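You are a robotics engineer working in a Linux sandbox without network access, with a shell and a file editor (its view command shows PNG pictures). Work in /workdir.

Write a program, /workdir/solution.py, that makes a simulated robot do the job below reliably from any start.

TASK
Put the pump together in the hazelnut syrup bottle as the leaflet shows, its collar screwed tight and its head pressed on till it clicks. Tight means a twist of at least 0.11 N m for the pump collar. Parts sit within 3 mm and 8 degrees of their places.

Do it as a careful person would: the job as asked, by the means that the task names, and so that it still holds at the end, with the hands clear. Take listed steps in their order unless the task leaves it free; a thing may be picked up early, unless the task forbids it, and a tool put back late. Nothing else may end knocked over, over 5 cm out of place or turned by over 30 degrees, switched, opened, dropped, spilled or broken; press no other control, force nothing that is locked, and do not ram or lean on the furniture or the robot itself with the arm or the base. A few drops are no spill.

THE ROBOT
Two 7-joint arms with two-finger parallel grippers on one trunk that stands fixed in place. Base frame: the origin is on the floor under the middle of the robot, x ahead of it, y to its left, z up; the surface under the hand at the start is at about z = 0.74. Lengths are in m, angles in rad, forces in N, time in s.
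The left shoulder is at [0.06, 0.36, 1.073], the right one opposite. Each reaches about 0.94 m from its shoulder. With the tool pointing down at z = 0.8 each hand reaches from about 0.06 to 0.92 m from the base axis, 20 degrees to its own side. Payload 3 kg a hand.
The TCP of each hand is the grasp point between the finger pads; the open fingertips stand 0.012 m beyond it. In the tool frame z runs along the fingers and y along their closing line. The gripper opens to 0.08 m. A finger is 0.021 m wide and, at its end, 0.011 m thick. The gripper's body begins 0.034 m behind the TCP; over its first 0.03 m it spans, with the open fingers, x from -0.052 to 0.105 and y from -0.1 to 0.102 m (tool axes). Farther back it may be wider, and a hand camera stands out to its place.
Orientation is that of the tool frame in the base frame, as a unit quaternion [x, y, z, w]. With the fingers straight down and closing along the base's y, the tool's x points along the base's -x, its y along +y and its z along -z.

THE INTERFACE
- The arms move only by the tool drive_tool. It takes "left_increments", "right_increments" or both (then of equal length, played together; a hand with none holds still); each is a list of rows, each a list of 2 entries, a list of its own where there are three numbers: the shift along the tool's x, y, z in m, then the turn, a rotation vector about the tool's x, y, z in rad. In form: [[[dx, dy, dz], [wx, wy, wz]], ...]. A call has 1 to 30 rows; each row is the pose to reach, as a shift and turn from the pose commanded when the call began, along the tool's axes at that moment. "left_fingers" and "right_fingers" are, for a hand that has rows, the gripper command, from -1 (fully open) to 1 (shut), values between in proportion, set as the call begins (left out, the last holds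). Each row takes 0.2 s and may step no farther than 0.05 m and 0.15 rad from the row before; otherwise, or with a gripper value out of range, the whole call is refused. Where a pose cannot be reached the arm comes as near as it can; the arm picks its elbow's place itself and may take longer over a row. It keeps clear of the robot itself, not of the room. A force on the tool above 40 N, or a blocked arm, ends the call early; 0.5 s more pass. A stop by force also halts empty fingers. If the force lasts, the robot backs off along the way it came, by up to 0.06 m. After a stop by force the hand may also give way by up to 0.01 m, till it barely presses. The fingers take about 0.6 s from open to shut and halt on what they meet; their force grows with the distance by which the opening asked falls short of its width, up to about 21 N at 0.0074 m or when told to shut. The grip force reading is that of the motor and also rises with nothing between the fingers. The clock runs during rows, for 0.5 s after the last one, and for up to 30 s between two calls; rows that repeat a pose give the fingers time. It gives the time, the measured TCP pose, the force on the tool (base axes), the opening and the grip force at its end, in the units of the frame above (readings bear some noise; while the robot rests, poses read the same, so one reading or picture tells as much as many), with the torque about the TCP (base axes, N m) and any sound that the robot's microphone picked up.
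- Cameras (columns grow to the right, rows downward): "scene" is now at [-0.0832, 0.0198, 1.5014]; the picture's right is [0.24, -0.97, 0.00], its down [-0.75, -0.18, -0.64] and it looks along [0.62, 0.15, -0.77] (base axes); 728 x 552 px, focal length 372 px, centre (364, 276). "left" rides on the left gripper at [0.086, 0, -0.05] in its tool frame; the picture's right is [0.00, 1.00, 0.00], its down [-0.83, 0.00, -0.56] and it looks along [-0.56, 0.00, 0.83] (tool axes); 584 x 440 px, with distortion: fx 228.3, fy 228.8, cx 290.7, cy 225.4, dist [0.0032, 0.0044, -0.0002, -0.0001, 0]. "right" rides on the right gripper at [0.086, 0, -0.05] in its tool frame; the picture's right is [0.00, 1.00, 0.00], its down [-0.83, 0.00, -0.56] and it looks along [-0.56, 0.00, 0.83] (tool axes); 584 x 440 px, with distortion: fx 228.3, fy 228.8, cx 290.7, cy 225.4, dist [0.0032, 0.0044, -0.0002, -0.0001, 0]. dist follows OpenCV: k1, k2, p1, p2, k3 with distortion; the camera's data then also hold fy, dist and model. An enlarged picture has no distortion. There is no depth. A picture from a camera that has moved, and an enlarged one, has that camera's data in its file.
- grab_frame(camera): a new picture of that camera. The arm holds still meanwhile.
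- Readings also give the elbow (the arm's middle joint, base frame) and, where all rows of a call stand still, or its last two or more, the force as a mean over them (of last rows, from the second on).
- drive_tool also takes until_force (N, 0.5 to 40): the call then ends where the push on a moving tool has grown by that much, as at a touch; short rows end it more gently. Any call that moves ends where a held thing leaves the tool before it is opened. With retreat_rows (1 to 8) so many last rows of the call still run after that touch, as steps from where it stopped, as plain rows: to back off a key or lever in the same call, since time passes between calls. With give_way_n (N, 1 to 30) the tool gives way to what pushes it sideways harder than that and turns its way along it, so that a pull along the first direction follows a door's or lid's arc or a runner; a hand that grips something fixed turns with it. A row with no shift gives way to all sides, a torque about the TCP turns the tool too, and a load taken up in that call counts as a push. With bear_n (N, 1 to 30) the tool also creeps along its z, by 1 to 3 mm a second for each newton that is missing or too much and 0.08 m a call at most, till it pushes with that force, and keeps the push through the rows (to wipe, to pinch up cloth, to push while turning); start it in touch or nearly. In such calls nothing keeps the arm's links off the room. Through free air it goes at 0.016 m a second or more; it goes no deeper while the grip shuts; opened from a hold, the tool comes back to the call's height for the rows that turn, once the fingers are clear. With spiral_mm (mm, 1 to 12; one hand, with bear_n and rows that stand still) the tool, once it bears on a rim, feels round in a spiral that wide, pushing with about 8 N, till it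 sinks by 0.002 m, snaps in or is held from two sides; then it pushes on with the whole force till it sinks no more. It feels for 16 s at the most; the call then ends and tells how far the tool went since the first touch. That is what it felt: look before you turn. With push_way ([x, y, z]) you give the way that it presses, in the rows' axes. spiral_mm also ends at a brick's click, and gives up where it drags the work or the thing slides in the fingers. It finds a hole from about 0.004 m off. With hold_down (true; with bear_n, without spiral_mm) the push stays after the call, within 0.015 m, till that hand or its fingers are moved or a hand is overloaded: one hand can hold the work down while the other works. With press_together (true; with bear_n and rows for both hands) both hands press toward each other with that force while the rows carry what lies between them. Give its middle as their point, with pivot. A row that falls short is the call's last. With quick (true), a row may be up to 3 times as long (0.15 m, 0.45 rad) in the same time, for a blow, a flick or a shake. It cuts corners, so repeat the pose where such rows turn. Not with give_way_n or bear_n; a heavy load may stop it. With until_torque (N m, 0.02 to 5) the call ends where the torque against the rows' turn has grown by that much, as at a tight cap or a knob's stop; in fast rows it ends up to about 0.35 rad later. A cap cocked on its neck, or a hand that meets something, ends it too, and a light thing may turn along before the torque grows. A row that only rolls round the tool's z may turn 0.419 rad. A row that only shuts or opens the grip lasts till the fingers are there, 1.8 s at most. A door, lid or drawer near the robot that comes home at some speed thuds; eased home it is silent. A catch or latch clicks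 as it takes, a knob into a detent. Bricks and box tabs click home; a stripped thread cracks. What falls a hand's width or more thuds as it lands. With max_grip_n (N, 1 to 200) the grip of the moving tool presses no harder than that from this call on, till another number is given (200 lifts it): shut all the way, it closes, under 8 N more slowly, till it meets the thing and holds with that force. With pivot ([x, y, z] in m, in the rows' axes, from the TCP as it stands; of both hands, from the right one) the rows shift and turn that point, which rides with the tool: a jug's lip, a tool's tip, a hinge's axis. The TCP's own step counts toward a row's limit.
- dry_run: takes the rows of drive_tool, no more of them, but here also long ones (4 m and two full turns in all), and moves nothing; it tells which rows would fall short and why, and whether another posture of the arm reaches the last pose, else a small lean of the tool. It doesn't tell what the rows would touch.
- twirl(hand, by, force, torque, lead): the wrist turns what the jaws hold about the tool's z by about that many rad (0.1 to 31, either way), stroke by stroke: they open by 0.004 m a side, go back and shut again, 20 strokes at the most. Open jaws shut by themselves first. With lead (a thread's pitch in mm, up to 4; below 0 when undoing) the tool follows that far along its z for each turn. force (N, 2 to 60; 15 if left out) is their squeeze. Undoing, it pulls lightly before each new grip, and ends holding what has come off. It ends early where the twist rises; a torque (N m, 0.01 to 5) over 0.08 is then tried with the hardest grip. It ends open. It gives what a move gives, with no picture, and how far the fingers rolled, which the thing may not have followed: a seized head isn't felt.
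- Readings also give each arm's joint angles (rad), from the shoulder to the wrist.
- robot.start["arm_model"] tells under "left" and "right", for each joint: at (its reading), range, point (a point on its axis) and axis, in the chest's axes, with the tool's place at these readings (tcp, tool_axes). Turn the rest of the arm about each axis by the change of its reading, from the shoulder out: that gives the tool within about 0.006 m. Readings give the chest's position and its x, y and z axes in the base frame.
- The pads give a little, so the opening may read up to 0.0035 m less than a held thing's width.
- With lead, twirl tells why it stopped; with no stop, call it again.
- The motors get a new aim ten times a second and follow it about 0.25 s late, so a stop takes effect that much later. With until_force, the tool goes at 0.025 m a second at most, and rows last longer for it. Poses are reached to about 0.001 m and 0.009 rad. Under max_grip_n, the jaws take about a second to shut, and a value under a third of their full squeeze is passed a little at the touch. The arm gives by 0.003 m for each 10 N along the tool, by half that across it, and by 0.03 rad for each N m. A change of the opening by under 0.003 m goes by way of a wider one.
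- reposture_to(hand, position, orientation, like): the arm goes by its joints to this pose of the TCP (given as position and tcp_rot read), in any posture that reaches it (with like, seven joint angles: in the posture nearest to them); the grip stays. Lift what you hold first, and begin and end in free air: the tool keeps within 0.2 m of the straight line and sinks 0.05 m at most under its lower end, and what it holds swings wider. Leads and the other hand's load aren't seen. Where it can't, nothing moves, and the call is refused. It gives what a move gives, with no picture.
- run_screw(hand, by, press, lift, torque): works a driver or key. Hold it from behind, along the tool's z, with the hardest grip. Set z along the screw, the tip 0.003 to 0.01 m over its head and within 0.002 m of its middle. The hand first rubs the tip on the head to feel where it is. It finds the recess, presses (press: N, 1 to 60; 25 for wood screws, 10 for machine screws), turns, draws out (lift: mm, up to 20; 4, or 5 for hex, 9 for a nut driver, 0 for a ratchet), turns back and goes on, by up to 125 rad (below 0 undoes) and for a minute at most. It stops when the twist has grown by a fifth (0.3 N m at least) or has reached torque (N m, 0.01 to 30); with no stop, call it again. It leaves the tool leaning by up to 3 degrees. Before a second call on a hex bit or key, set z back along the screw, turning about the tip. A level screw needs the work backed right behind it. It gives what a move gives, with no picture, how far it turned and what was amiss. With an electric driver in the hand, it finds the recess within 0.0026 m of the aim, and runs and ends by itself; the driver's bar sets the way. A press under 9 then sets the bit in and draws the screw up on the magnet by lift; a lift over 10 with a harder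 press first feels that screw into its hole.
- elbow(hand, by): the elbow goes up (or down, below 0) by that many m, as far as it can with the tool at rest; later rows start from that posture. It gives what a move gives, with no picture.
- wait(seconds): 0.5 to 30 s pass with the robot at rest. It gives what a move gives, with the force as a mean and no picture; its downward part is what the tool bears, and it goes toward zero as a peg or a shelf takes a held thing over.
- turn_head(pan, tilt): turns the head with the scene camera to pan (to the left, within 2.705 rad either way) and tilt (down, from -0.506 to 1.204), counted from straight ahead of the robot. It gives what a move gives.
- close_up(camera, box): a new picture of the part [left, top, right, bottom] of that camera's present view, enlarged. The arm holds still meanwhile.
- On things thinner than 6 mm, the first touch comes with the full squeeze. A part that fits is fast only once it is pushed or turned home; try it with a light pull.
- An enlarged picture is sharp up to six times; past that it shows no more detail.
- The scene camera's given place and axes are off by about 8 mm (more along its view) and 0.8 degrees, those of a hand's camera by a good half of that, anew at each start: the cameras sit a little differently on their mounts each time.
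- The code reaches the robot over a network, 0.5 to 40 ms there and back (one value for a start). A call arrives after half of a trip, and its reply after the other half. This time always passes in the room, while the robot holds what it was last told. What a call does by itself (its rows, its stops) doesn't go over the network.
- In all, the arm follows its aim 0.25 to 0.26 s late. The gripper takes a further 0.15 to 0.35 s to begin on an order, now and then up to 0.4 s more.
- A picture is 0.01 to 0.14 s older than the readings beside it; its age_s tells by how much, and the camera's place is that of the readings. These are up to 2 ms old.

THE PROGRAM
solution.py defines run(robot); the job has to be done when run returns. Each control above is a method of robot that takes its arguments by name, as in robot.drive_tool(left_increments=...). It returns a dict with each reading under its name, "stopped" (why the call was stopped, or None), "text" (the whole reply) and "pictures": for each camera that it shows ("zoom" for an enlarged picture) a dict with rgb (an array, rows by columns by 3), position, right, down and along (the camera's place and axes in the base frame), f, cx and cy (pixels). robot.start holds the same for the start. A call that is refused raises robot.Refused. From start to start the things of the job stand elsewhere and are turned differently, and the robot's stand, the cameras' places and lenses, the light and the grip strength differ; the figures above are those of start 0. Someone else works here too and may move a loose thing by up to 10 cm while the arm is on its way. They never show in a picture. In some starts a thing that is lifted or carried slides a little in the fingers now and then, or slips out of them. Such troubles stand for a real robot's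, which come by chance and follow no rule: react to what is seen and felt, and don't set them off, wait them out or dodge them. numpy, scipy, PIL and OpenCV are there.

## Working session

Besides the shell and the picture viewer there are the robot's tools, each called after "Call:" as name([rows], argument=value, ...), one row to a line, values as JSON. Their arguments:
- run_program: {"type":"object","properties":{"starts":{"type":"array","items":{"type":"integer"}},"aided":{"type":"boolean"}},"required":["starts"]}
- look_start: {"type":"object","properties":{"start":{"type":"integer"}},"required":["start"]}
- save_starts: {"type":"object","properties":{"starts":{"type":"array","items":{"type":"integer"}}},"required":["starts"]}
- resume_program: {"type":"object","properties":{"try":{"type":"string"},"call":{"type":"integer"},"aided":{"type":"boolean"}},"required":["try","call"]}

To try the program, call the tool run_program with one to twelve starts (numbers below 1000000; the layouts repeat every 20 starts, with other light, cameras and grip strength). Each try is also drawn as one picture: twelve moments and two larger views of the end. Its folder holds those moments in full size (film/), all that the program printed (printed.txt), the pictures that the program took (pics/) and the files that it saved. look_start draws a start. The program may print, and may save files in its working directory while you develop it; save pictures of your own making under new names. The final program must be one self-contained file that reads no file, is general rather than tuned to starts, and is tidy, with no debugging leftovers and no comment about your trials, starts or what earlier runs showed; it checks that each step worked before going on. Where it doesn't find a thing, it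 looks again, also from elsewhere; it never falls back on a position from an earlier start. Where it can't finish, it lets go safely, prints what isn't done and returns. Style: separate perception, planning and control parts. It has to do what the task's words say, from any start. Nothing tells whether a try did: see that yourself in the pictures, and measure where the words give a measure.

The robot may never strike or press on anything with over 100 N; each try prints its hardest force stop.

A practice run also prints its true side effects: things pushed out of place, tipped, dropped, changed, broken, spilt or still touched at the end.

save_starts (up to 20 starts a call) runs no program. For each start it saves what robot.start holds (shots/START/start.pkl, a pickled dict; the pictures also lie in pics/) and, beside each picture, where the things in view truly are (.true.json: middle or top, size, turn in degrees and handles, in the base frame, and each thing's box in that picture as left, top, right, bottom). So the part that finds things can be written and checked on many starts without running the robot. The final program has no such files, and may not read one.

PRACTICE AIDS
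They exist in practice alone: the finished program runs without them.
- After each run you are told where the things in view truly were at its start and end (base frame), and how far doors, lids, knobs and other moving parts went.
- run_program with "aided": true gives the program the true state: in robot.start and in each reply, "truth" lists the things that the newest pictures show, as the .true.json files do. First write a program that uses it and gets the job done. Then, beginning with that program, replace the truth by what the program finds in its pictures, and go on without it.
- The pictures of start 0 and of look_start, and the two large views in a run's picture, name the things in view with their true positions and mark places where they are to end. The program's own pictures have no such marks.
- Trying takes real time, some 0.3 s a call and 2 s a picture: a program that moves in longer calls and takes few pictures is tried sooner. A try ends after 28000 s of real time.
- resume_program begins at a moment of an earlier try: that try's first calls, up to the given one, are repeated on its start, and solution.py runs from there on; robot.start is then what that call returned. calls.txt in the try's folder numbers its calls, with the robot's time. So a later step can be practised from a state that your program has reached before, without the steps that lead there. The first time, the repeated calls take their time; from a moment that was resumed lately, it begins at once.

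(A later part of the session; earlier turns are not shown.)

```bash
cd /workdir && cat src/60_job.py
```

```text
# ======================================================================================
# The job
# ======================================================================================

GOES = 7
RUNNING_PUSH, TIGHTENING_PUSH, TIGHTENING_TWIST = 18, 29, 0.19
VANTAGES = ((0.35, 0.17, 1.09, 0), (0.6, 0.24, 1.06, -70), (0.45, 0.2, 1.06, -35), (0.36, 0.32, 1.12, 20),
            (0.52, 0.22, 1.06, -100))


class Job:
    def __init__(self, robot):
        readings = dict(robot.start)
        self.hands = [Hand(robot, side, readings) for side in ("left", "right")]
        self.scene = Scene()
        self.worker = self.hands[0]
        self.released = self.spout = None
        self.clicked = False
        self.steps = [("find the things", self.get_ready)]
        self.steps += [(f"put in the {part.name}", partial(self.install, part)) for part in (BARREL, SPRING, PLUNGER)]
        self.steps += [("put on the collar", partial(self.install, COLLAR)), ("screw the collar tight", self.screw_down),
                       ("find the label", self.find_label), ("press on the head", partial(self.install, HEAD)),
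                       ("line up the spout", self.line_up_head)]

    def carry_out(self):
        while self.steps:
            name, step = self.steps[0]
            for go in range(GOES):
                try:
                    if go:
                        self.recover()
                    step()
                    break
                except (Setback, self.worker.robot.Refused) as setback:
                    print(f"Could not {name} yet: {setback}")
            else:
                return
            print(f"Done: {name}")
            self.steps.pop(0)

    def finish(self):
        """Sets down what is still held, takes the hands clear and tells what is left to do."""
        for hand in self.in_turn():
            for action in ([self.set_down] if hand.part else []) + [self.back_off, self.park]:
                try:
                    action(hand)
                except (Setback, hand.robot.Refused) as setback:
                    print(f"While clearing the {hand.side} hand: {setback}")
        print("Not done: " + ", ".join(name for name, _ in self.steps) if self.steps else "The pump is put together.")

    # Moving about and looking

    def other(self, hand):
        return self.hands[hand is self.hands[0]]

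    def in_turn(self):
        return [self.worker, self.other(self.worker)]

    def park(self, hand):
        if length(hand.stance.p - hand.rest.p) > 0.02:
            hand.travel(hand.rest, self.scene.room())

    def take_turn(self, hand):
        """Parks the other hand, so that this one has the table to itself."""
        self.park(self.other(hand))
        self.worker = hand

    def back_off(self, hand):
        """Opens fingers that carry nothing and rises clear of the loose things."""
        if hand.part and not hand.still_holds():
            self.released, hand.part, hand.hold = hand.part, None, None
        if not hand.part and hand.read("gripper_force") > 3:
            hand.let_go()
        hand.move(self.scene.room().route(hand.stance, hand.stance, hand.load)[0], step=GENTLE)

    def get_ready(self):
        for hand in self.hands:
            hand.go(hand.stance.at(np.maximum(hand.stance.p, hand.lookout.p * UP - [9, 9, 0])), hand.lookout)
            hand.ready_joints = hand.joints
        for hand in self.hands:
            if not hand.calibrate():
                hand.go(hand.lookout._replace(yaw=-30 * DEG * hand.sign))
                hand.calibrate()
        self.search(SEARCH_ORDER, needed=(LEAFLET, STAND, BOTTLE))

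    def search(self, things, needed):
        """Looks for the things, from one pair of vantage points after another till the needed ones are found."""
        for x, y, z, yaw in VANTAGES:
            for hand in self.in_turn():
                hand.travel(Stance(np.array([x, y * hand.sign, z]), yaw * DEG * hand.sign), self.scene.room())
                if not hand.part and hand.width < FULL_OPENING - 0.005:
                    hand.set_opening(FULL_OPENING)
            things = self.scene.survey(self.hands, things)
            if not set(things) & set(needed):
                return
        raise Setback("found no " + " and no ".join(thing.name for thing in things if thing in needed))

    def recover(self):
        for hand in self.in_turn():
            self.back_off(hand)
        away = self.scene.fitted + [hand.part for hand in self.hands] + [self.released]
        self.search([thing for thing in SEARCH_ORDER if thing not in away], needed=[BOTTLE])

    # Taking a part

    def install(self, part):
        if self.released is part and self.confirm_seat(part):
            return
        hand = next((hand for hand in self.hands if hand.part), None) or self.fetch(part)
        if hand.hold.axis[2] > 0.7:
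            hand = self.hand_over(hand)
        if not self.can_deliver(hand, part, hand.hold):
            self.set_down(hand)
            hand = self.fetch(part)
        self.insert(hand)
        if not self.confirm_seat(part):
            raise Setback(f"the {part.name} is not in its place")

    def can_deliver(self, hand, part, hold):
        room, foot = self.scene.room(), np.r_[self.scene.mouth[:2], self.scene.mouth[2] + 0.002]
        return any(hand.way_to(stance, room, 0.04, hand.lookout, hand.ready_joints, hold(part.shape.skin))
                   for stance in placings(hold, foot, 0, self.spout if part is HEAD else None))

    def choose_grasp(self, part):
        """The cheapest hand and grasp, if possible one that also gets the part to the bottle."""
        pose, bottle, second_best, verdicts = self.scene.poses[part], self.scene.poses[BOTTLE], None, {}
        for room in (self.scene.room(), self.scene.room(wary=False)):
            options = []
            for (cost, grasp), hand, laps in itertools.product(grasps(part, pose, room), self.hands, (-1, 0, 1)):
                stance = grasp.stance._replace(yaw=grasp.stance.yaw + laps * math.tau)
                eye = (stance.raised(HOVER).tool @ hand.mount).p
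                hidden = BOTTLE.shape.hides(bottle.local(pose(part.shape.core)), bottle.local(eye)).mean()
                across = -hand.sign * (pose.p[1] + bottle.p[1])
                if -4.6 < stance.yaw * hand.sign < 2.0:
                    options.append((cost + 3 * hidden + 0.25 * abs(stance.yaw) + 1.5 * across + 0.3 * (hand is not self.worker),
                                    hand, grasp._replace(stance=stance)))
            for _, hand, grasp in sorted(options, key=lambda option: option[0]):
                kind = (hand, round(upright_lean(grasp.hold), 1), part is HEAD and round(spout_yaw(grasp.hold, 0), 1))
                if verdicts.get(kind) is False and second_best:
                    continue
                if not hand.way_to(grasp.stance, room, grasp.opening, hand.lookout, hand.ready_joints):
                    continue
                if kind not in verdicts:
                    verdicts[kind] = (self.plan_hand_over(hand, part, grasp.hold) is not None if grasp.hold.axis[2] > 0.7
                                      else self.can_deliver(hand, part, grasp.hold))
                if verdicts[kind]:
                    return hand, grasp, room
                second_best = second_best or (hand, grasp, room)
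        if second_best is None:
            raise Setback(f"no hand can grip the {part.name} where it is")
        return second_best

    def fetch(self, part):
        """Picks the part up; gives the hand that holds it."""
        scene = self.scene
        if part not in scene.poses:
            self.search([part], needed=[part])
        hand, grasp, room = self.choose_grasp(part)
        self.take_turn(hand)
        hand.travel(room.route(grasp.stance, grasp.stance, hand.load)[0], room)
        scene.check_bottle_roughly(hand)
        hand.set_opening(grasp.opening)
        if stand_gap(scene.poses[STAND], grasp.stance.p) < 0.04 and part is not BARREL:
            scene.check_stand(hand)
        for reach in (8 * MM, 3 * MM):
            grasp = regrasp(part, scene.check_part(hand, part, reach), grasp)
            if scene.room(wary=False).hand_clearance(grasp.stance, grasp.opening) < -MM:
                raise Setback(f"there is no room for that grasp of the {part.name}")
            hand.go(hand.stance.at([*grasp.stance.p[:2], hand.stance.p[2]]))
            hand.go(grasp.stance.raised(HOVER), until_force=5)
        hand.settle(grasp.stance.raised(HOVER - 0.01))
        hand.go(grasp.stance.raised(0.004), step=GENTLE, until_force=4)
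        hand.move(grasp.stance, step=0.0015, until_force=4)
        hold = centred(hand.tool.inverse() @ grasp.stance.tool @ grasp.hold)
        if not hand.grip(grasp.width):
            hand.set_opening(max(grasp.opening, hand.width + 0.008))
            raise Setback(f"the fingers did not close on the {part.name}")
        hand.part, hand.hold = part, hold
        del scene.poses[part]
        hand.go(hand.stance.raised(0.07), step=GENTLE)
        return hand

    def plan_hand_over(self, giver, part, hold):
        """Stances in which the giver offers the part's top and the other hand, facing it, takes that."""
        taker, room = self.other(giver), self.scene.room()
        offer = Stance(np.array([0.45, 0.01 * giver.sign, 1.12]), math.pi / 2 * giver.sign,
                       wrap(upright_lean(hold) + math.pi / 2))
        if not giver.way_to(offer, room, 0.04, giver.lookout, giver.ready_joints):
            return None
        for _, grasp in sorted(takings(part, offer.tool @ hold, -offer.yaw), key=lambda option: option[0]):
            if taker.way_to(backed(grasp.stance, 0.07), room, grasp.opening, taker.lookout, taker.ready_joints):
                return offer, grasp
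        return None

    def hand_over(self, giver):
        """Passes a part held by its foot to the other hand, which takes it by its top."""
        part, taker, room = giver.part, self.other(giver), self.scene.room()
        self.take_turn(giver)
        plan = self.plan_hand_over(giver, part, giver.hold)
        if plan is None:
            raise Setback(f"the hands cannot meet with the {part.name}")
        giver.travel(plan[0], room)
        taker.set_opening(plan[1].opening)
        taker.travel(backed(plan[1].stance, 0.14), room)
        try:
            self.scene.check_hold(giver)
            pose = giver.tool @ giver.hold
            _, grasp = min(takings(part, pose, plan[1].stance.yaw), key=lambda option: abs(option[1].stance.roll - plan[1].stance.roll))
            taker.go(backed(grasp.stance, 0.05))
            taker.settle(backed(grasp.stance, 0.025))
            taker.go(grasp.stance, step=CREEP, until_force=4)
            if not taker.grip(grasp.width):
                taker.set_opening(grasp.opening)
                raise Setback(f"the other hand did not get hold of the {part.name}")
            taker.part, taker.hold = part, centred(taker.tool.inverse() @ pose)
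            giver.let_go()
            giver.go(backed(giver.stance, 0.04), backed(giver.stance, 0.16), step=2 * GENTLE)
        finally:
            taker.move(backed(taker.stance, 0.0 if taker.part else 0.14), step=2 * GENTLE)
        self.take_turn(taker)
        return taker

    def set_down(self, hand):
        """Stands the held part on a free spot of the table."""
        part, room = hand.part, self.scene.room()
        self.take_turn(hand)
        for spot in free_spots(room):
            for stance in placings(hand.hold, spot + 0.01 * UP, hand.stance.yaw):
                if hand.way_to(stance, room, hand.width + 0.014):
                    hand.travel(stance.raised(0.03), room)
                    self.scene.check_hold(hand)
                    hand.move(carrying(hand.hold, stance.yaw, spot - 0.002 * UP), step=CREEP, until_force=3)
                    self.scene.poses[part] = resting(part, about_z(heading((hand.tool @ hand.hold).R[:, 0])), spot, TABLE)
                    hand.let_go()
                    return self.back_off(hand)
        raise Setback(f"there is no place to set the {part.name} down")

    # Putting a part in

    def insert(self, hand):
        """Carries the held part to the bottle, lowers it into its place and lets go."""
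        scene, part = self.scene, hand.part
        self.take_turn(hand)
        room, spout = scene.room(), self.spout if part is HEAD else None
        options = placings(hand.hold, scene.mouth + 0.002 * UP, hand.stance.yaw, spout)
        stance = next((each for each in options if hand.way_to(each, room, 0.04)), None)
        if stance is None:
            hand.straighten(room)
            raise Setback(f"there is no way to the bottle with the {part.name}")
        yaw = stance.yaw
        if abs(stance.lean) > 35 * DEG:
            hand.travel(Stance(scene.mouth + 0.06 * UP, yaw), room)
            scene.check_mouth(hand)
        hand.travel(stance.raised(0.028), room)
        for _ in range(3):
            before = scene.mouth
            scene.check_hold(hand)
            scene.check_mouth(hand)
            if spout is not None:
                yaw += wrap(spout_yaw(hand.hold, spout) - yaw)
            if length(scene.mouth - before) < 0.004:
                break
            hand.go(carrying(hand.hold, yaw, scene.mouth + 0.03 * UP), step=GENTLE)
        self.lower(hand, yaw)
        self.released = part
        hand.let_go()
        self.back_off(hand)

    def lower(self, hand, yaw):
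        """Feels the held part past the rims in its way and on to its place."""
        scene, part = self.scene, hand.part
        mouth, axis = scene.mouth, scene.poses[BOTTLE].p
        hand.go(carrying(hand.hold, yaw, mouth + 0.02 * UP), step=GENTLE)
        if part is BARREL:
            self.feel_in(hand, yaw, mouth, 0.012)
            mouth = self.feel_in(hand, yaw, mouth - 0.084 * UP, 0.012)
        elif part is COLLAR:
            self.feel_in(hand, yaw, mouth - 0.026 * UP, 0.01)
            mouth = self.feel_in(hand, yaw, axis + 0.148 * UP, 0.005)
        else:
            mouth = self.feel_in(hand, yaw, mouth, 0.0035 if part is HEAD else 0.005)
        bottom = np.r_[mouth[:2], release_height(part, hand.hold)]
        if part is HEAD:
            return self.press_home(hand, yaw, np.r_[scene.poses[COLLAR].p[:2], bottom[2]])
        if bottom[2] < hand.foot[2] - 0.012:
            hand.move(carrying(hand.hold, yaw, bottom + 0.009 * UP), step=0.005, until_force=4)
        on_seat = bottom[2] < TABLE + part.seat + THREAD_DEPTH * (part is COLLAR) + 0.5 * MM
        hand.move(carrying(hand.hold, yaw, bottom - 0.003 * on_seat * UP), step=0.0015, until_force=4)
        print("   short", (hand.foot[2] - bottom[2]) / MM, hand.read("ft_force"))
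        if hand.foot[2] - bottom[2] > 0.004:
            scene.check_hold(hand)
        if hand.foot[2] - bottom[2] > 0.005:
            raise Setback(f"the {part.name} stops {(hand.foot[2] - bottom[2]) / MM:.0f} mm short of its place")

    @staticmethod
    def feel_in(hand, yaw, entry, depth):
        """Lowers the part's foot so far past the entry, trying to each side where it meets a rim; gives the way in."""
        for aside in ((0, 0), (1, 0), (-1, 0), (2, 0), (-2, 0), (0, 1), (0, -1)):
            place = entry + about_z(yaw) @ [*aside, 0] * 1.1 * MM
            above = carrying(hand.hold, yaw, place + 0.004 * UP)
            if hand.stance.p[2] > above.p[2] + 0.003:
                if not hand.move(above, step=0.005, until_force=3.5):
                    continue
            elif hand.stance.p[2] < above.p[2] - 0.001:
                hand.go(hand.stance.raised(above.p[2] - hand.stance.p[2]), step=GENTLE)
            hand.settle(above)
            if hand.move(carrying(hand.hold, yaw, place - depth * UP), step=0.002, until_force=3.5):
                return place
            print("   rim", (hand.foot - place) / MM)
            if hand.foot[2] < place[2] - 0.004:
                return place
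        raise Setback(f"the {hand.part.name} does not go in")

    def press_home(self, hand, yaw, seat):
        """Presses the head down in small steps till it clicks, and lets the spring bring it back up."""
        for depth in np.arange(0.005, -0.008, -0.0015):
            hand.move(carrying(hand.hold, yaw, seat + depth * UP), step=0.001, until_force=20)
            print("   press", depth, hand.tool(hand.hold.p)[2] - seat[2], hand.read("ft_force"))
            if any(sound in hand.readings["text"] for sound in ("snap", "click")):
                self.clicked = True
                return hand.move(carrying(hand.hold, yaw, seat), step=0.001)
            if hand.read("ft_force")[2] > 28:
                break
        raise Setback("the head did not click")

    def confirm_seat(self, part):
        """Looks whether the part that has left the hand sits in its place; notes its pose if it shows on the bottle."""
        scene, hand = self.scene, self.worker
        self.over_bottle(hand, 0.045)
        seat = scene.seat_of(part) + THREAD_DEPTH * (part is COLLAR) * UP
        if part is SPRING:
            hand.go(Stance(scene.mouth + about_z(hand.stance.yaw) @ [0.07, 0, 0.05], hand.stance.yaw))
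            pose = Pose(seat) if scene.check_spring(hand) else None
        else:
            spouts = self.spout + span(math.pi, 12 * DEG) if part is HEAD else [0]
            pose = scene.check_seat(hand, part, np.arange(-0.004, 0.022, 0.001), spouts)
        self.released = None
        if pose is None:
            return False
        scene.poses[part] = pose
        if abs(pose.p[2] - seat[2]) > 0.003 or pose.tilt > 8 * DEG or part is HEAD and not self.clicked:
            return False
        scene.poses[part] = pose if part in (COLLAR, HEAD) else Pose(np.r_[pose.p[:2], seat[2]], pose.R)
        scene.fitted.append(part)
        return True

    def over_bottle(self, hand, height):
        """Brings the open hand over the bottle, pointing down, so far above the pump."""
        self.take_turn(hand)
        room, parts = self.scene.room(), [part for part in (*self.scene.fitted, self.released) if part]
        place = np.r_[self.scene.mouth[:2], TABLE + max(part.seat + part.shape.height for part in parts) + height]
        for yaw in sorted(hand.stance.yaw + span(math.pi, 30 * DEG), key=lambda yaw: abs(yaw - hand.stance.yaw)):
            if hand.way_to(Stance(place, yaw), room, hand.width):
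                break
        else:
            yaw = 0.0
        hand.travel(Stance(place, yaw), room)
        if hand.width < 0.045:
            hand.set_opening(0.05)

    # Screwing the collar down

    def screw_down(self):
        """Turns the collar, stroke by stroke, till it stalls on its seat, and then tight."""
        hand = self.worker
        self.over_bottle(hand, 0.025)
        seated = TABLE + COLLAR.seat + COLLAR.from_top.limit + FINGERTIP + MM
        height = seated + min(self.collar_rise(hand), THREAD_DEPTH)
        for _ in range(10):
            self.grip_collar(hand, height)
            stalled = self.run_collar_down(hand, seated)
            home = hand.stance.p[2] < seated + 0.002
            tight = stalled and home and self.tighten(hand)
            if stalled and not home:
                hand.roll(-min(2.0, hand.spare_turn(1)), 0.2, bear_n=5, give_way_n=1)
            hand.bear(1)
            hand.set_opening(0.044)
            height = max(hand.stance.p[2], seated - MM) + 0.5 * MM
            print("   stroke", stalled, (height - seated) / MM)
            if tight:
                break
        else:
            raise Setback("the collar does not get tight")
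        self.back_off(hand)
        if self.collar_rise(hand) > 0.0025:
            raise Setback("the collar is not screwed home")

    def collar_rise(self, hand):
        """Measures how far the collar stands above its seat."""
        seat = self.scene.seat_of(COLLAR)
        pose = self.scene.check_seat(hand, COLLAR, np.arange(-0.003, 0.014, 0.001))
        if pose is None:
            raise Setback("the collar does not show on the bottle")
        self.scene.poses[COLLAR] = pose
        return pose.p[2] - seat[2]

    def grip_collar(self, hand, height):
        """Winds the wrist back, centres the fingers on the bottle and shuts them on the collar."""
        yaw = hand.stance.yaw + hand.spare_turn(1)
        hand.go(Stance(hand.stance.p, yaw))
        self.scene.check_bottle(hand, 3 * MM)
        for rise in (0, 0.002):
            goal = Stance(np.r_[self.scene.poses[BOTTLE].p[:2], height + rise], yaw)
            hand.go(goal.at([*goal.p[:2], hand.stance.p[2]]), goal, step=GENTLE, until_force=5)
            hand.settle(goal)
            if hand.grip(COLLAR.from_top.width):
                return
            hand.set_opening(0.044)
        raise Setback("the fingers did not close on the collar")

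    @staticmethod
    def run_collar_down(hand, seated):
        """Turns the collar as far as the wrist goes, slowly near its seat; tells whether it stalled."""
        hand.bear(RUNNING_PUSH)
        while (spare := hand.spare_turn(-1)) > 0.3:
            free = (hand.stance.p[2] - seated) / THREAD_PITCH * math.tau
            angle, step = (min(free, spare), 0.3) if free > 0.9 else (spare, 0.1)
            turned, arrived = hand.roll(angle, step, bear_n=RUNNING_PUSH, give_way_n=1, until_torque=0.09)
            print("   turn", angle, step, turned, (hand.stance.p[2] - seated) / MM, hand.read("ft_force"), hand.read("ft_torque"), hand.tool.axis)
            if not arrived:
                return True
            if turned < 0.1:
                break
        return False

    @staticmethod
    def tighten(hand):
        """Bears the bottle down so that it keeps still, and turns till the collar twice withstands the twist."""
        withstood = 0
        for _ in range(4):
            spare = hand.spare_turn(-1) + 0.2
            if spare < 0.15:
                break
            hand.bear(TIGHTENING_PUSH, 14)
            turned, arrived = hand.roll(min(spare, 0.6), 0.025, bear_n=TIGHTENING_PUSH, until_torque=TIGHTENING_TWIST)
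            print("   tighten", turned / DEG, arrived, hand.read("ft_force"), hand.read("ft_torque"))
            stalled = "torque" in (hand.readings["stopped"] or "")
            if stalled and withstood and turned < 5 * DEG:
                return True
            withstood += stalled
        return False

    def find_label(self):
        """Looks at the bottle from one side after another, till two views agree where the label's middle is."""
        hand, headings = self.worker, []
        self.over_bottle(hand, 0.045)
        first = hand.stance.yaw
        yaws = np.linspace(first - hand.spare_turn(-1), first + hand.spare_turn(1), 9)
        known = first if self.spout is None else self.spout + math.pi
        for yaw in sorted(yaws, key=lambda yaw: abs(abs(wrap(yaw - known)) - LABEL_HALF_ANGLE * (known != first))):
            hand.go(hand.stance._replace(yaw=yaw))
            seen = self.scene.check_label(hand)
            print("   label", seen and seen / DEG)
            if seen is None:
                continue
            for before in headings:
                if abs(wrap(seen - before)) < 4 * DEG:
                    self.spout = wrap(before + wrap(seen - before) / 2)
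                    return
            headings.append(seen)
        raise Setback("the label does not show")

    def line_up_head(self):
        """Checks that the head stands over the bottle's middle with its spout over the label, else sets it right."""
        scene, hand = self.scene, self.worker
        for allowance in (0.55, 0.7, 0.9):
            self.find_label()
            self.over_bottle(hand, 0.045)
            self.collar_rise(hand)
            pose = scene.check_seat(hand, HEAD, span(4 * MM, MM), self.spout + span(math.pi, 12 * DEG))
            if pose is None:
                raise Setback("the head does not show on the pump")
            scene.poses[HEAD] = pose
            seat = np.r_[scene.poses[COLLAR].p[:2], pose.p[2]]
            aside, askew = length((pose(HEAD.shape.middle) - seat)[:2]), wrap(self.spout - heading(pose.R[:, 0]))
            print("   lined", aside / MM, askew / DEG, pose.tilt / DEG)
            if max(aside / PLACE_TOLERANCE, math.hypot(askew, pose.tilt) / ANGLE_TOLERANCE) < allowance:
                return
            self.adjust_head(hand, pose, seat, askew)
        raise Setback("the head does not stay in line")

    def adjust_head(self, hand, pose, seat, angle):
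        """Grips the head on the pump, brings it over the seat and turns it counterclockwise by the angle."""
        first = hand.stance.yaw
        yaws = [yaw for yaw in heading(pose.R[:, 0]) + span(3 * math.pi, math.pi)
                if all(-hand.spare_turn(-1) < end - first < hand.spare_turn(1) for end in (yaw, yaw + angle))]
        if not yaws:
            raise Setback("the wrist cannot turn the head that far")
        grasp = grasp_at(HEAD, Pose(pose.p), min(yaws, key=lambda yaw: abs(yaw - first)), 0, 0.016)
        hand.go(hand.stance._replace(yaw=grasp.stance.yaw))
        hand.go(grasp.stance.raised(HOVER), grasp.stance, step=GENTLE, until_force=4)
        if hand.grip(grasp.width):
            goal = Stance(grasp.stance.p + seat - pose.p, grasp.stance.yaw + angle)
            hand.move(goal, step=0.001, until_force=4)
        hand.let_go()
        self.back_off(hand)


def run(robot):
    job = Job(robot)
    try:
        job.carry_out()
    finally:
        job.finish()
```

```bash
cd /workdir && cat src/20_view.py
```

```text
# ======================================================================================
# Perception: pictures, and fitting shapes to their edges
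# ======================================================================================

# Straight edges of the finger on the tool's +y side, in mm from the middle of its pad; the pad's come first.
FINGER_EDGES = MM * np.array([
    [[8.89, 9.51, -5.2], [8.89, 9.46, 8]], [[7.3, 8.04, -6.73], [-7.3, 8.04, -6.73]],
    [[-8.83, 1, -6.23], [-8.83, 7.5, -6.23]], [[6.9, 1.5, 10.45], [6.9, 8, 10.45]],
    [[-8.83, 0.07, -5.2], [-8.83, 0.07, -0.7]], [[-8.94, 8.57, -7.73], [-11.56, 22.22, -30.73]],
    [[8.88, 16.44, -7.73], [9.68, 26.1, -23.73]], [[8.83, 14.35, -5.2], [8.83, 14.21, 8]],
    [[8.83, 1, -6.23], [8.83, 7.5, -6.23]]])
FINGERTIP = 0.012


def sample(image, pixels):
    """The image's values at an array of (column, row) places."""
    flat = np.asarray(pixels, np.float32).reshape(-1, 2)
    padded = np.vstack([flat, np.zeros((-len(flat) % 1024, 2), np.float32)]).reshape(-1, 1024, 2)
    values = cv2.remap(image, padded, None, cv2.INTER_LINEAR, borderMode=cv2.BORDER_REPLICATE)
    return values.reshape(-1, *image.shape[2:])[:len(flat)].reshape(np.shape(pixels)[:-1] + image.shape[2:])


def blur(image, sigma):
    return cv2.GaussianBlur(np.asarray(image, np.float32), (0, 0), max(sigma, 0.3))


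def ramp(values, low, high):
    return np.clip((values - low) / (high - low), 0, 1).astype(np.float32)


def stated_pose(picture):
    """The camera's pose as it comes with the picture."""
    axes = np.column_stack([picture[name] for name in ("right", "down", "along")])
    return Pose(np.array(picture["position"]), Rotation.from_matrix(axes).as_matrix())


class View:
    """A picture of a hand's camera, with the tool's pose, the camera's mount on it and the fingers' opening.

    An enlarged picture may name the whole one that it is a part of, to judge its colours by.
    """

    def __init__(self, picture, tool, mount, opening, whole=None):
        self.rgb, self.whole = picture["rgb"], whole
        self.size = np.array(self.rgb.shape[1::-1])
        self.focal = np.array([picture["f"], picture.get("fy", picture["f"])])
        self.centre = np.array([picture["cx"], picture["cy"]]) - 0.4
        self.distortion = picture.get("dist", (0, 0))[:2]
        self.tool, self.camera, self.opening = tool, tool @ mount, opening

    def _stretch(self, plane):
        squared = np.minimum((plane ** 2).sum(-1, keepdims=True), 4)
        return 1 + self.distortion[0] * squared + self.distortion[1] * squared ** 2

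    def project(self, points):
        local = self.camera.local(points)
        plane = local[..., :2] / np.maximum(local[..., 2:], 1e-3)
        return self.centre + self.focal * plane * self._stretch(plane)

    def normals(self, points, tangents):
        """The picture's places of edge points, and the directions across the edges there."""
        pixels = self.project(points)
        return pixels, unit(self.project(points + 1e-4 * tangents) - pixels)[..., ::-1] * [1, -1]

    def at_height(self, pixels, z):
        seen = plane = (np.asarray(pixels, float) - self.centre) / self.focal
        for _ in range(3):
            plane = seen / self._stretch(plane)
        rays = np.concatenate([plane, np.ones_like(plane[..., :1])], -1) @ self.camera.R.T
        return self.camera.p + rays * (z - self.camera.p[2]) / np.minimum(rays[..., 2:], -1e-3)

    def scale(self, point):
        """Pixels for each metre at that point."""
        return self.focal[0] / max(self.camera.local(point)[2], 0.02)

    def contains(self, pixels):
        return ((pixels > 3) & (pixels < self.size - 4)).all(-1)

    def sees(self, points):
        """Which points lie in the picture and not behind the own fingers or palm."""
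        local, eye = self.tool.local(points), self.tool.local(self.camera.p)
        seen = self.contains(self.project(points))
        rays = local - eye
        for x in np.linspace(-0.011, 0.010, 5):
            share = (x - eye[0]) / np.minimum(rays[..., 0], -1e-6)
            beside = np.abs(eye[1] + share * rays[..., 1]) - self.opening / 2
            z = eye[2] + share * rays[..., 2]
            finger = (beside > -0.5 * MM) & (beside < 0.016 - 0.7 * np.minimum(z + 0.005, 0)) & (z < FINGERTIP)
            seen &= (share > 1.02) | ~(finger | (z < -0.03))
        return seen

    @cached_property
    def smooth(self):
        return blur(self.rgb, 0.8)

    @cached_property
    def tones(self):
        return tones(self)

    def grain(self, sigma):
        """For each pixel the way that edges near it run, as cosine and sine of twice their normal's angle."""
        shrink = max(1.0, sigma / 3)
        image = blur(self.rgb, 0.6 * shrink)
        dx, dy = (cv2.Sobel(image, -1, *order) * shrink / 8 for order in ((1, 0), (0, 1)))
        xx, yy, xy = ((a * b).mean(2) for a, b in ((dx, dx), (dy, dy), (dx, dy)))
        way = np.dstack([xx - yy, 2 * xy]) / (xx + yy + 6)[..., None]
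        return blur(way, sigma) * math.sqrt(1 + (sigma / shrink / 1.5) ** 2)

    def edges(self, points, tangents, reach):
        """Looks across each expected edge for a real one; gives its place, the normal and its strength."""
        pixels, normals = self.normals(points, tangents)
        reach = max(2, round(reach))
        offsets = np.arange(-reach - 1, reach + 2)
        line = pixels[:, None] + offsets[:, None] * normals[:, None]
        along = normals[:, None, ::-1] * [1, -1]
        profile = sum(sample(self.smooth, line + shift * along) for shift in (-1.5, 0, 1.5)) / 3
        slope = np.sqrt((((profile[:, 2:] - profile[:, :-2]) / 2) ** 2).mean(-1))
        peak = (slope[:, 1:-1] >= slope[:, :-2]) & (slope[:, 1:-1] > slope[:, 2:])
        merit = peak * np.sqrt(slope[:, 1:-1]) * np.exp(-(offsets[2:-2] / reach) ** 2)
        rows, best = np.arange(len(points)), merit.argmax(1)
        before, top, after = (slope[rows, best + k] for k in range(3))
        offset = offsets[best + 2] + np.clip((before - after) / np.minimum(2 * (before - 2 * top + after), -1e-9), -1, 1)
        strength = top * (merit.max(1) > 0) * self.contains(pixels)
        return pixels + offset[:, None] * normals, normals, strength


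def finger_edges(opening, count, edges=FINGER_EDGES):
    shares = np.linspace(0, 1, count)[:, None]
    points = (edges[:, :1] + shares * (edges[:, 1:] - edges[:, :1]) + [0, opening / 2, 0]).reshape(-1, 3)
    tangents = np.repeat(unit(edges[:, 1] - edges[:, 0]), count, 0)
    return np.vstack([points, points * [1, -1, 1]]), np.vstack([tangents, tangents * [1, -1, 1]])


def rough_mount(picture, nominal, opening):
    """Shifts the camera's nominal mount till the dark finger pads lie where the picture shows them."""
    view = View(picture, Pose(np.zeros(3)), nominal, opening)
    grey = np.log(blur(view.rgb.mean(2), 1.0) + 10)
    points, tangents = finger_edges(opening, 4, FINGER_EDGES[:5])
    pixels, normals = view.normals(points, tangents)
    pads = view.project(np.outer(np.sign(points[:, 1]), [0, opening / 2 + 0.004, 0]) + 0.002 * UP)
    outward = normals * np.sign(((pixels - pads) * normals).sum(1, keepdims=True))
    shifts = lattice(span(14, 1), span(14, 1), span(21, 1.5) + 3) * MM @ nominal.R.T
    pixels = view.project(points - shifts[:, None])
    contrast = np.clip(sample(grey, pixels + 2.5 * outward) - sample(grey, pixels - 2.5 * outward), -0.6, 0.6)
    return Pose(nominal.p + shifts[contrast.mean(1).argmax()], nominal.R)


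def refine_mount(shots, mount, reaches):
    """Fits the mount to the fingers' edges in (picture, opening) pairs; also gives the share of edges met."""
    views = [View(picture, Pose(np.zeros(3)), mount, opening) for picture, opening in shots]
    openings = sorted({view.opening for view in views})

    def mounted(x):
        return mount @ Pose(x[:3] * MM, turn(x[3:6] * MM))

    def expected(x, view):
        view.camera = mounted(x)
        return finger_edges(view.opening + x[6 + openings.index(view.opening)] * MM, 12)

    def misses(x, found):
        return np.concatenate([((view.project(expected(x, view)[0]) - pixels) * normals).sum(1)[strength > 1.5]
                               for view, (pixels, normals, strength) in zip(views, found)])

    def residuals(x, found, soft):
        miss = misses(x, found) / soft
        return np.r_[np.sign(miss) * soft * np.sqrt(np.log1p(miss ** 2)), x[3:6] / 16, x[6:] * 5]

    x = np.zeros(6 + len(openings))
    for reach in reaches:
        found = [view.edges(*expected(x, view), reach) for view in views]
        x = least_squares(residuals, x, args=(found, reach / 6)).x
    return mounted(x), float(np.mean(np.abs(misses(x, found)) < 0.6))


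class Match(NamedTuple):
    """A fitted pose, the share of the visible outline that meets edges, and the share that is visible."""
    pose: Pose
    support: float
    visible: float


def moved(pose, pivot, change):
    """The pose after a shift and a turn about the pivot, both in the outer frame's axes."""
    rotation = turn(change[3:])
    return Pose(rotation @ (pose.p - pivot) + pivot + change[:3], rotation @ pose.R)


def outline(view, shape, pose, step, screens=()):
    """The shape's edges that the view can see past the screens, which are (shape, pose) pairs."""
    points, tangents = shape.contour(pose.local(view.camera.p), step)
    points, tangents = pose(points), tangents @ pose.R.T
    seen = view.sees(points)
    for other, place in screens:
        seen &= ~other.hides(place.local(points), place.local(view.camera.p))
    return points[seen], tangents[seen], seen.mean()


def scan(view, shape, starts, changes, softness, keep, tone=None, screens=()):
    """Tries each change on each starting pose; gives the best poses of different starts, with their scores."""
    grain = view.grain(softness * view.scale(starts[0](shape.middle)))
    rotations, ranking = turn(changes[:, 3:]).transpose(0, 2, 1), []
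    for start in starts:
        pivot = start(shape.middle)

        def places(points):
            return view.project((points - pivot) @ rotations + pivot + changes[:, None, :3])

        points, tangents, _ = outline(view, shape, start, 2.5 * MM, screens)
        if len(points) < 8:
            continue
        nx, ny = view.normals(points, tangents)[1].T
        score = (sample(grain, places(points)) * np.column_stack([nx * nx - ny * ny, 2 * nx * ny])).sum(2).mean(1)
        if tone is not None:
            score = score + sample(tone, places(start(shape.core))).mean(1)
        ranking.append((float(score.max()), moved(start, pivot, changes[score.argmax()])))
    return sorted(ranking, key=lambda entry: -entry[0])[:keep]


def fit(views, shape, pose, leeway, reaches=(2.0, 1.2, 0.8, 0.5, 0.4), screens=()):
    """Draws the pose onto the edges in the views. The leeway is the spread allowed for shift and turn."""
    pivot, start, change = pose(shape.middle), pose, np.zeros(6)
    for reach in reaches:
        slopes, misses, softs, met, visible = [], [], [], [], []
        for view in views:
            points, tangents, share = outline(view, shape, pose, 1.0 * MM, screens)
            visible.append(share)
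            if not len(points):
                continue
            scale = view.scale(pivot)
            pixels, normals, strength = view.edges(points, tangents, max(reach * MM * scale, 3))
            here = view.project(points)
            across = np.column_stack([((view.project(points + 1e-5 * axis) - here) * normals).sum(1) / 1e-5
                                      for axis in np.eye(3)])
            noise = math.hypot(0.4, 0.08 * MM * scale)
            miss, clear = ((pixels - here) * normals).sum(1) / noise, strength > 1.2
            slopes.append(np.hstack([across, np.cross(points - pose(shape.middle), across)])[clear] / noise)
            misses.append(miss[clear])
            softs.append(np.full(clear.sum(), max(1.0, reach * MM * scale / 4 / noise)))
            met.append(clear & (np.abs(miss) < 2))
        if sum(map(len, misses)) < 8:
            return Match(pose, 0.0, float(max(visible)))
        slope, miss, soft = np.vstack(slopes), np.concatenate(misses), np.concatenate(softs)
        step = np.zeros(6)
        for _ in range(5):
            weight = 40 * len(views) / len(miss) / (1 + ((miss - slope @ step) / soft) ** 2)
            step = np.linalg.solve((slope.T * weight) @ slope + np.diag(1 / leeway ** 2),
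                                   (slope.T * weight) @ miss - change / leeway ** 2)
        change = change + step
        pose = moved(start, pivot, change)
    return Match(pose, float(np.concatenate(met).mean()), float(max(visible)))


def leeway(sideways, upward, tilt, yaw):
    return np.array([sideways * MM, sideways * MM, upward * MM, tilt * DEG, tilt * DEG, yaw * DEG])
```

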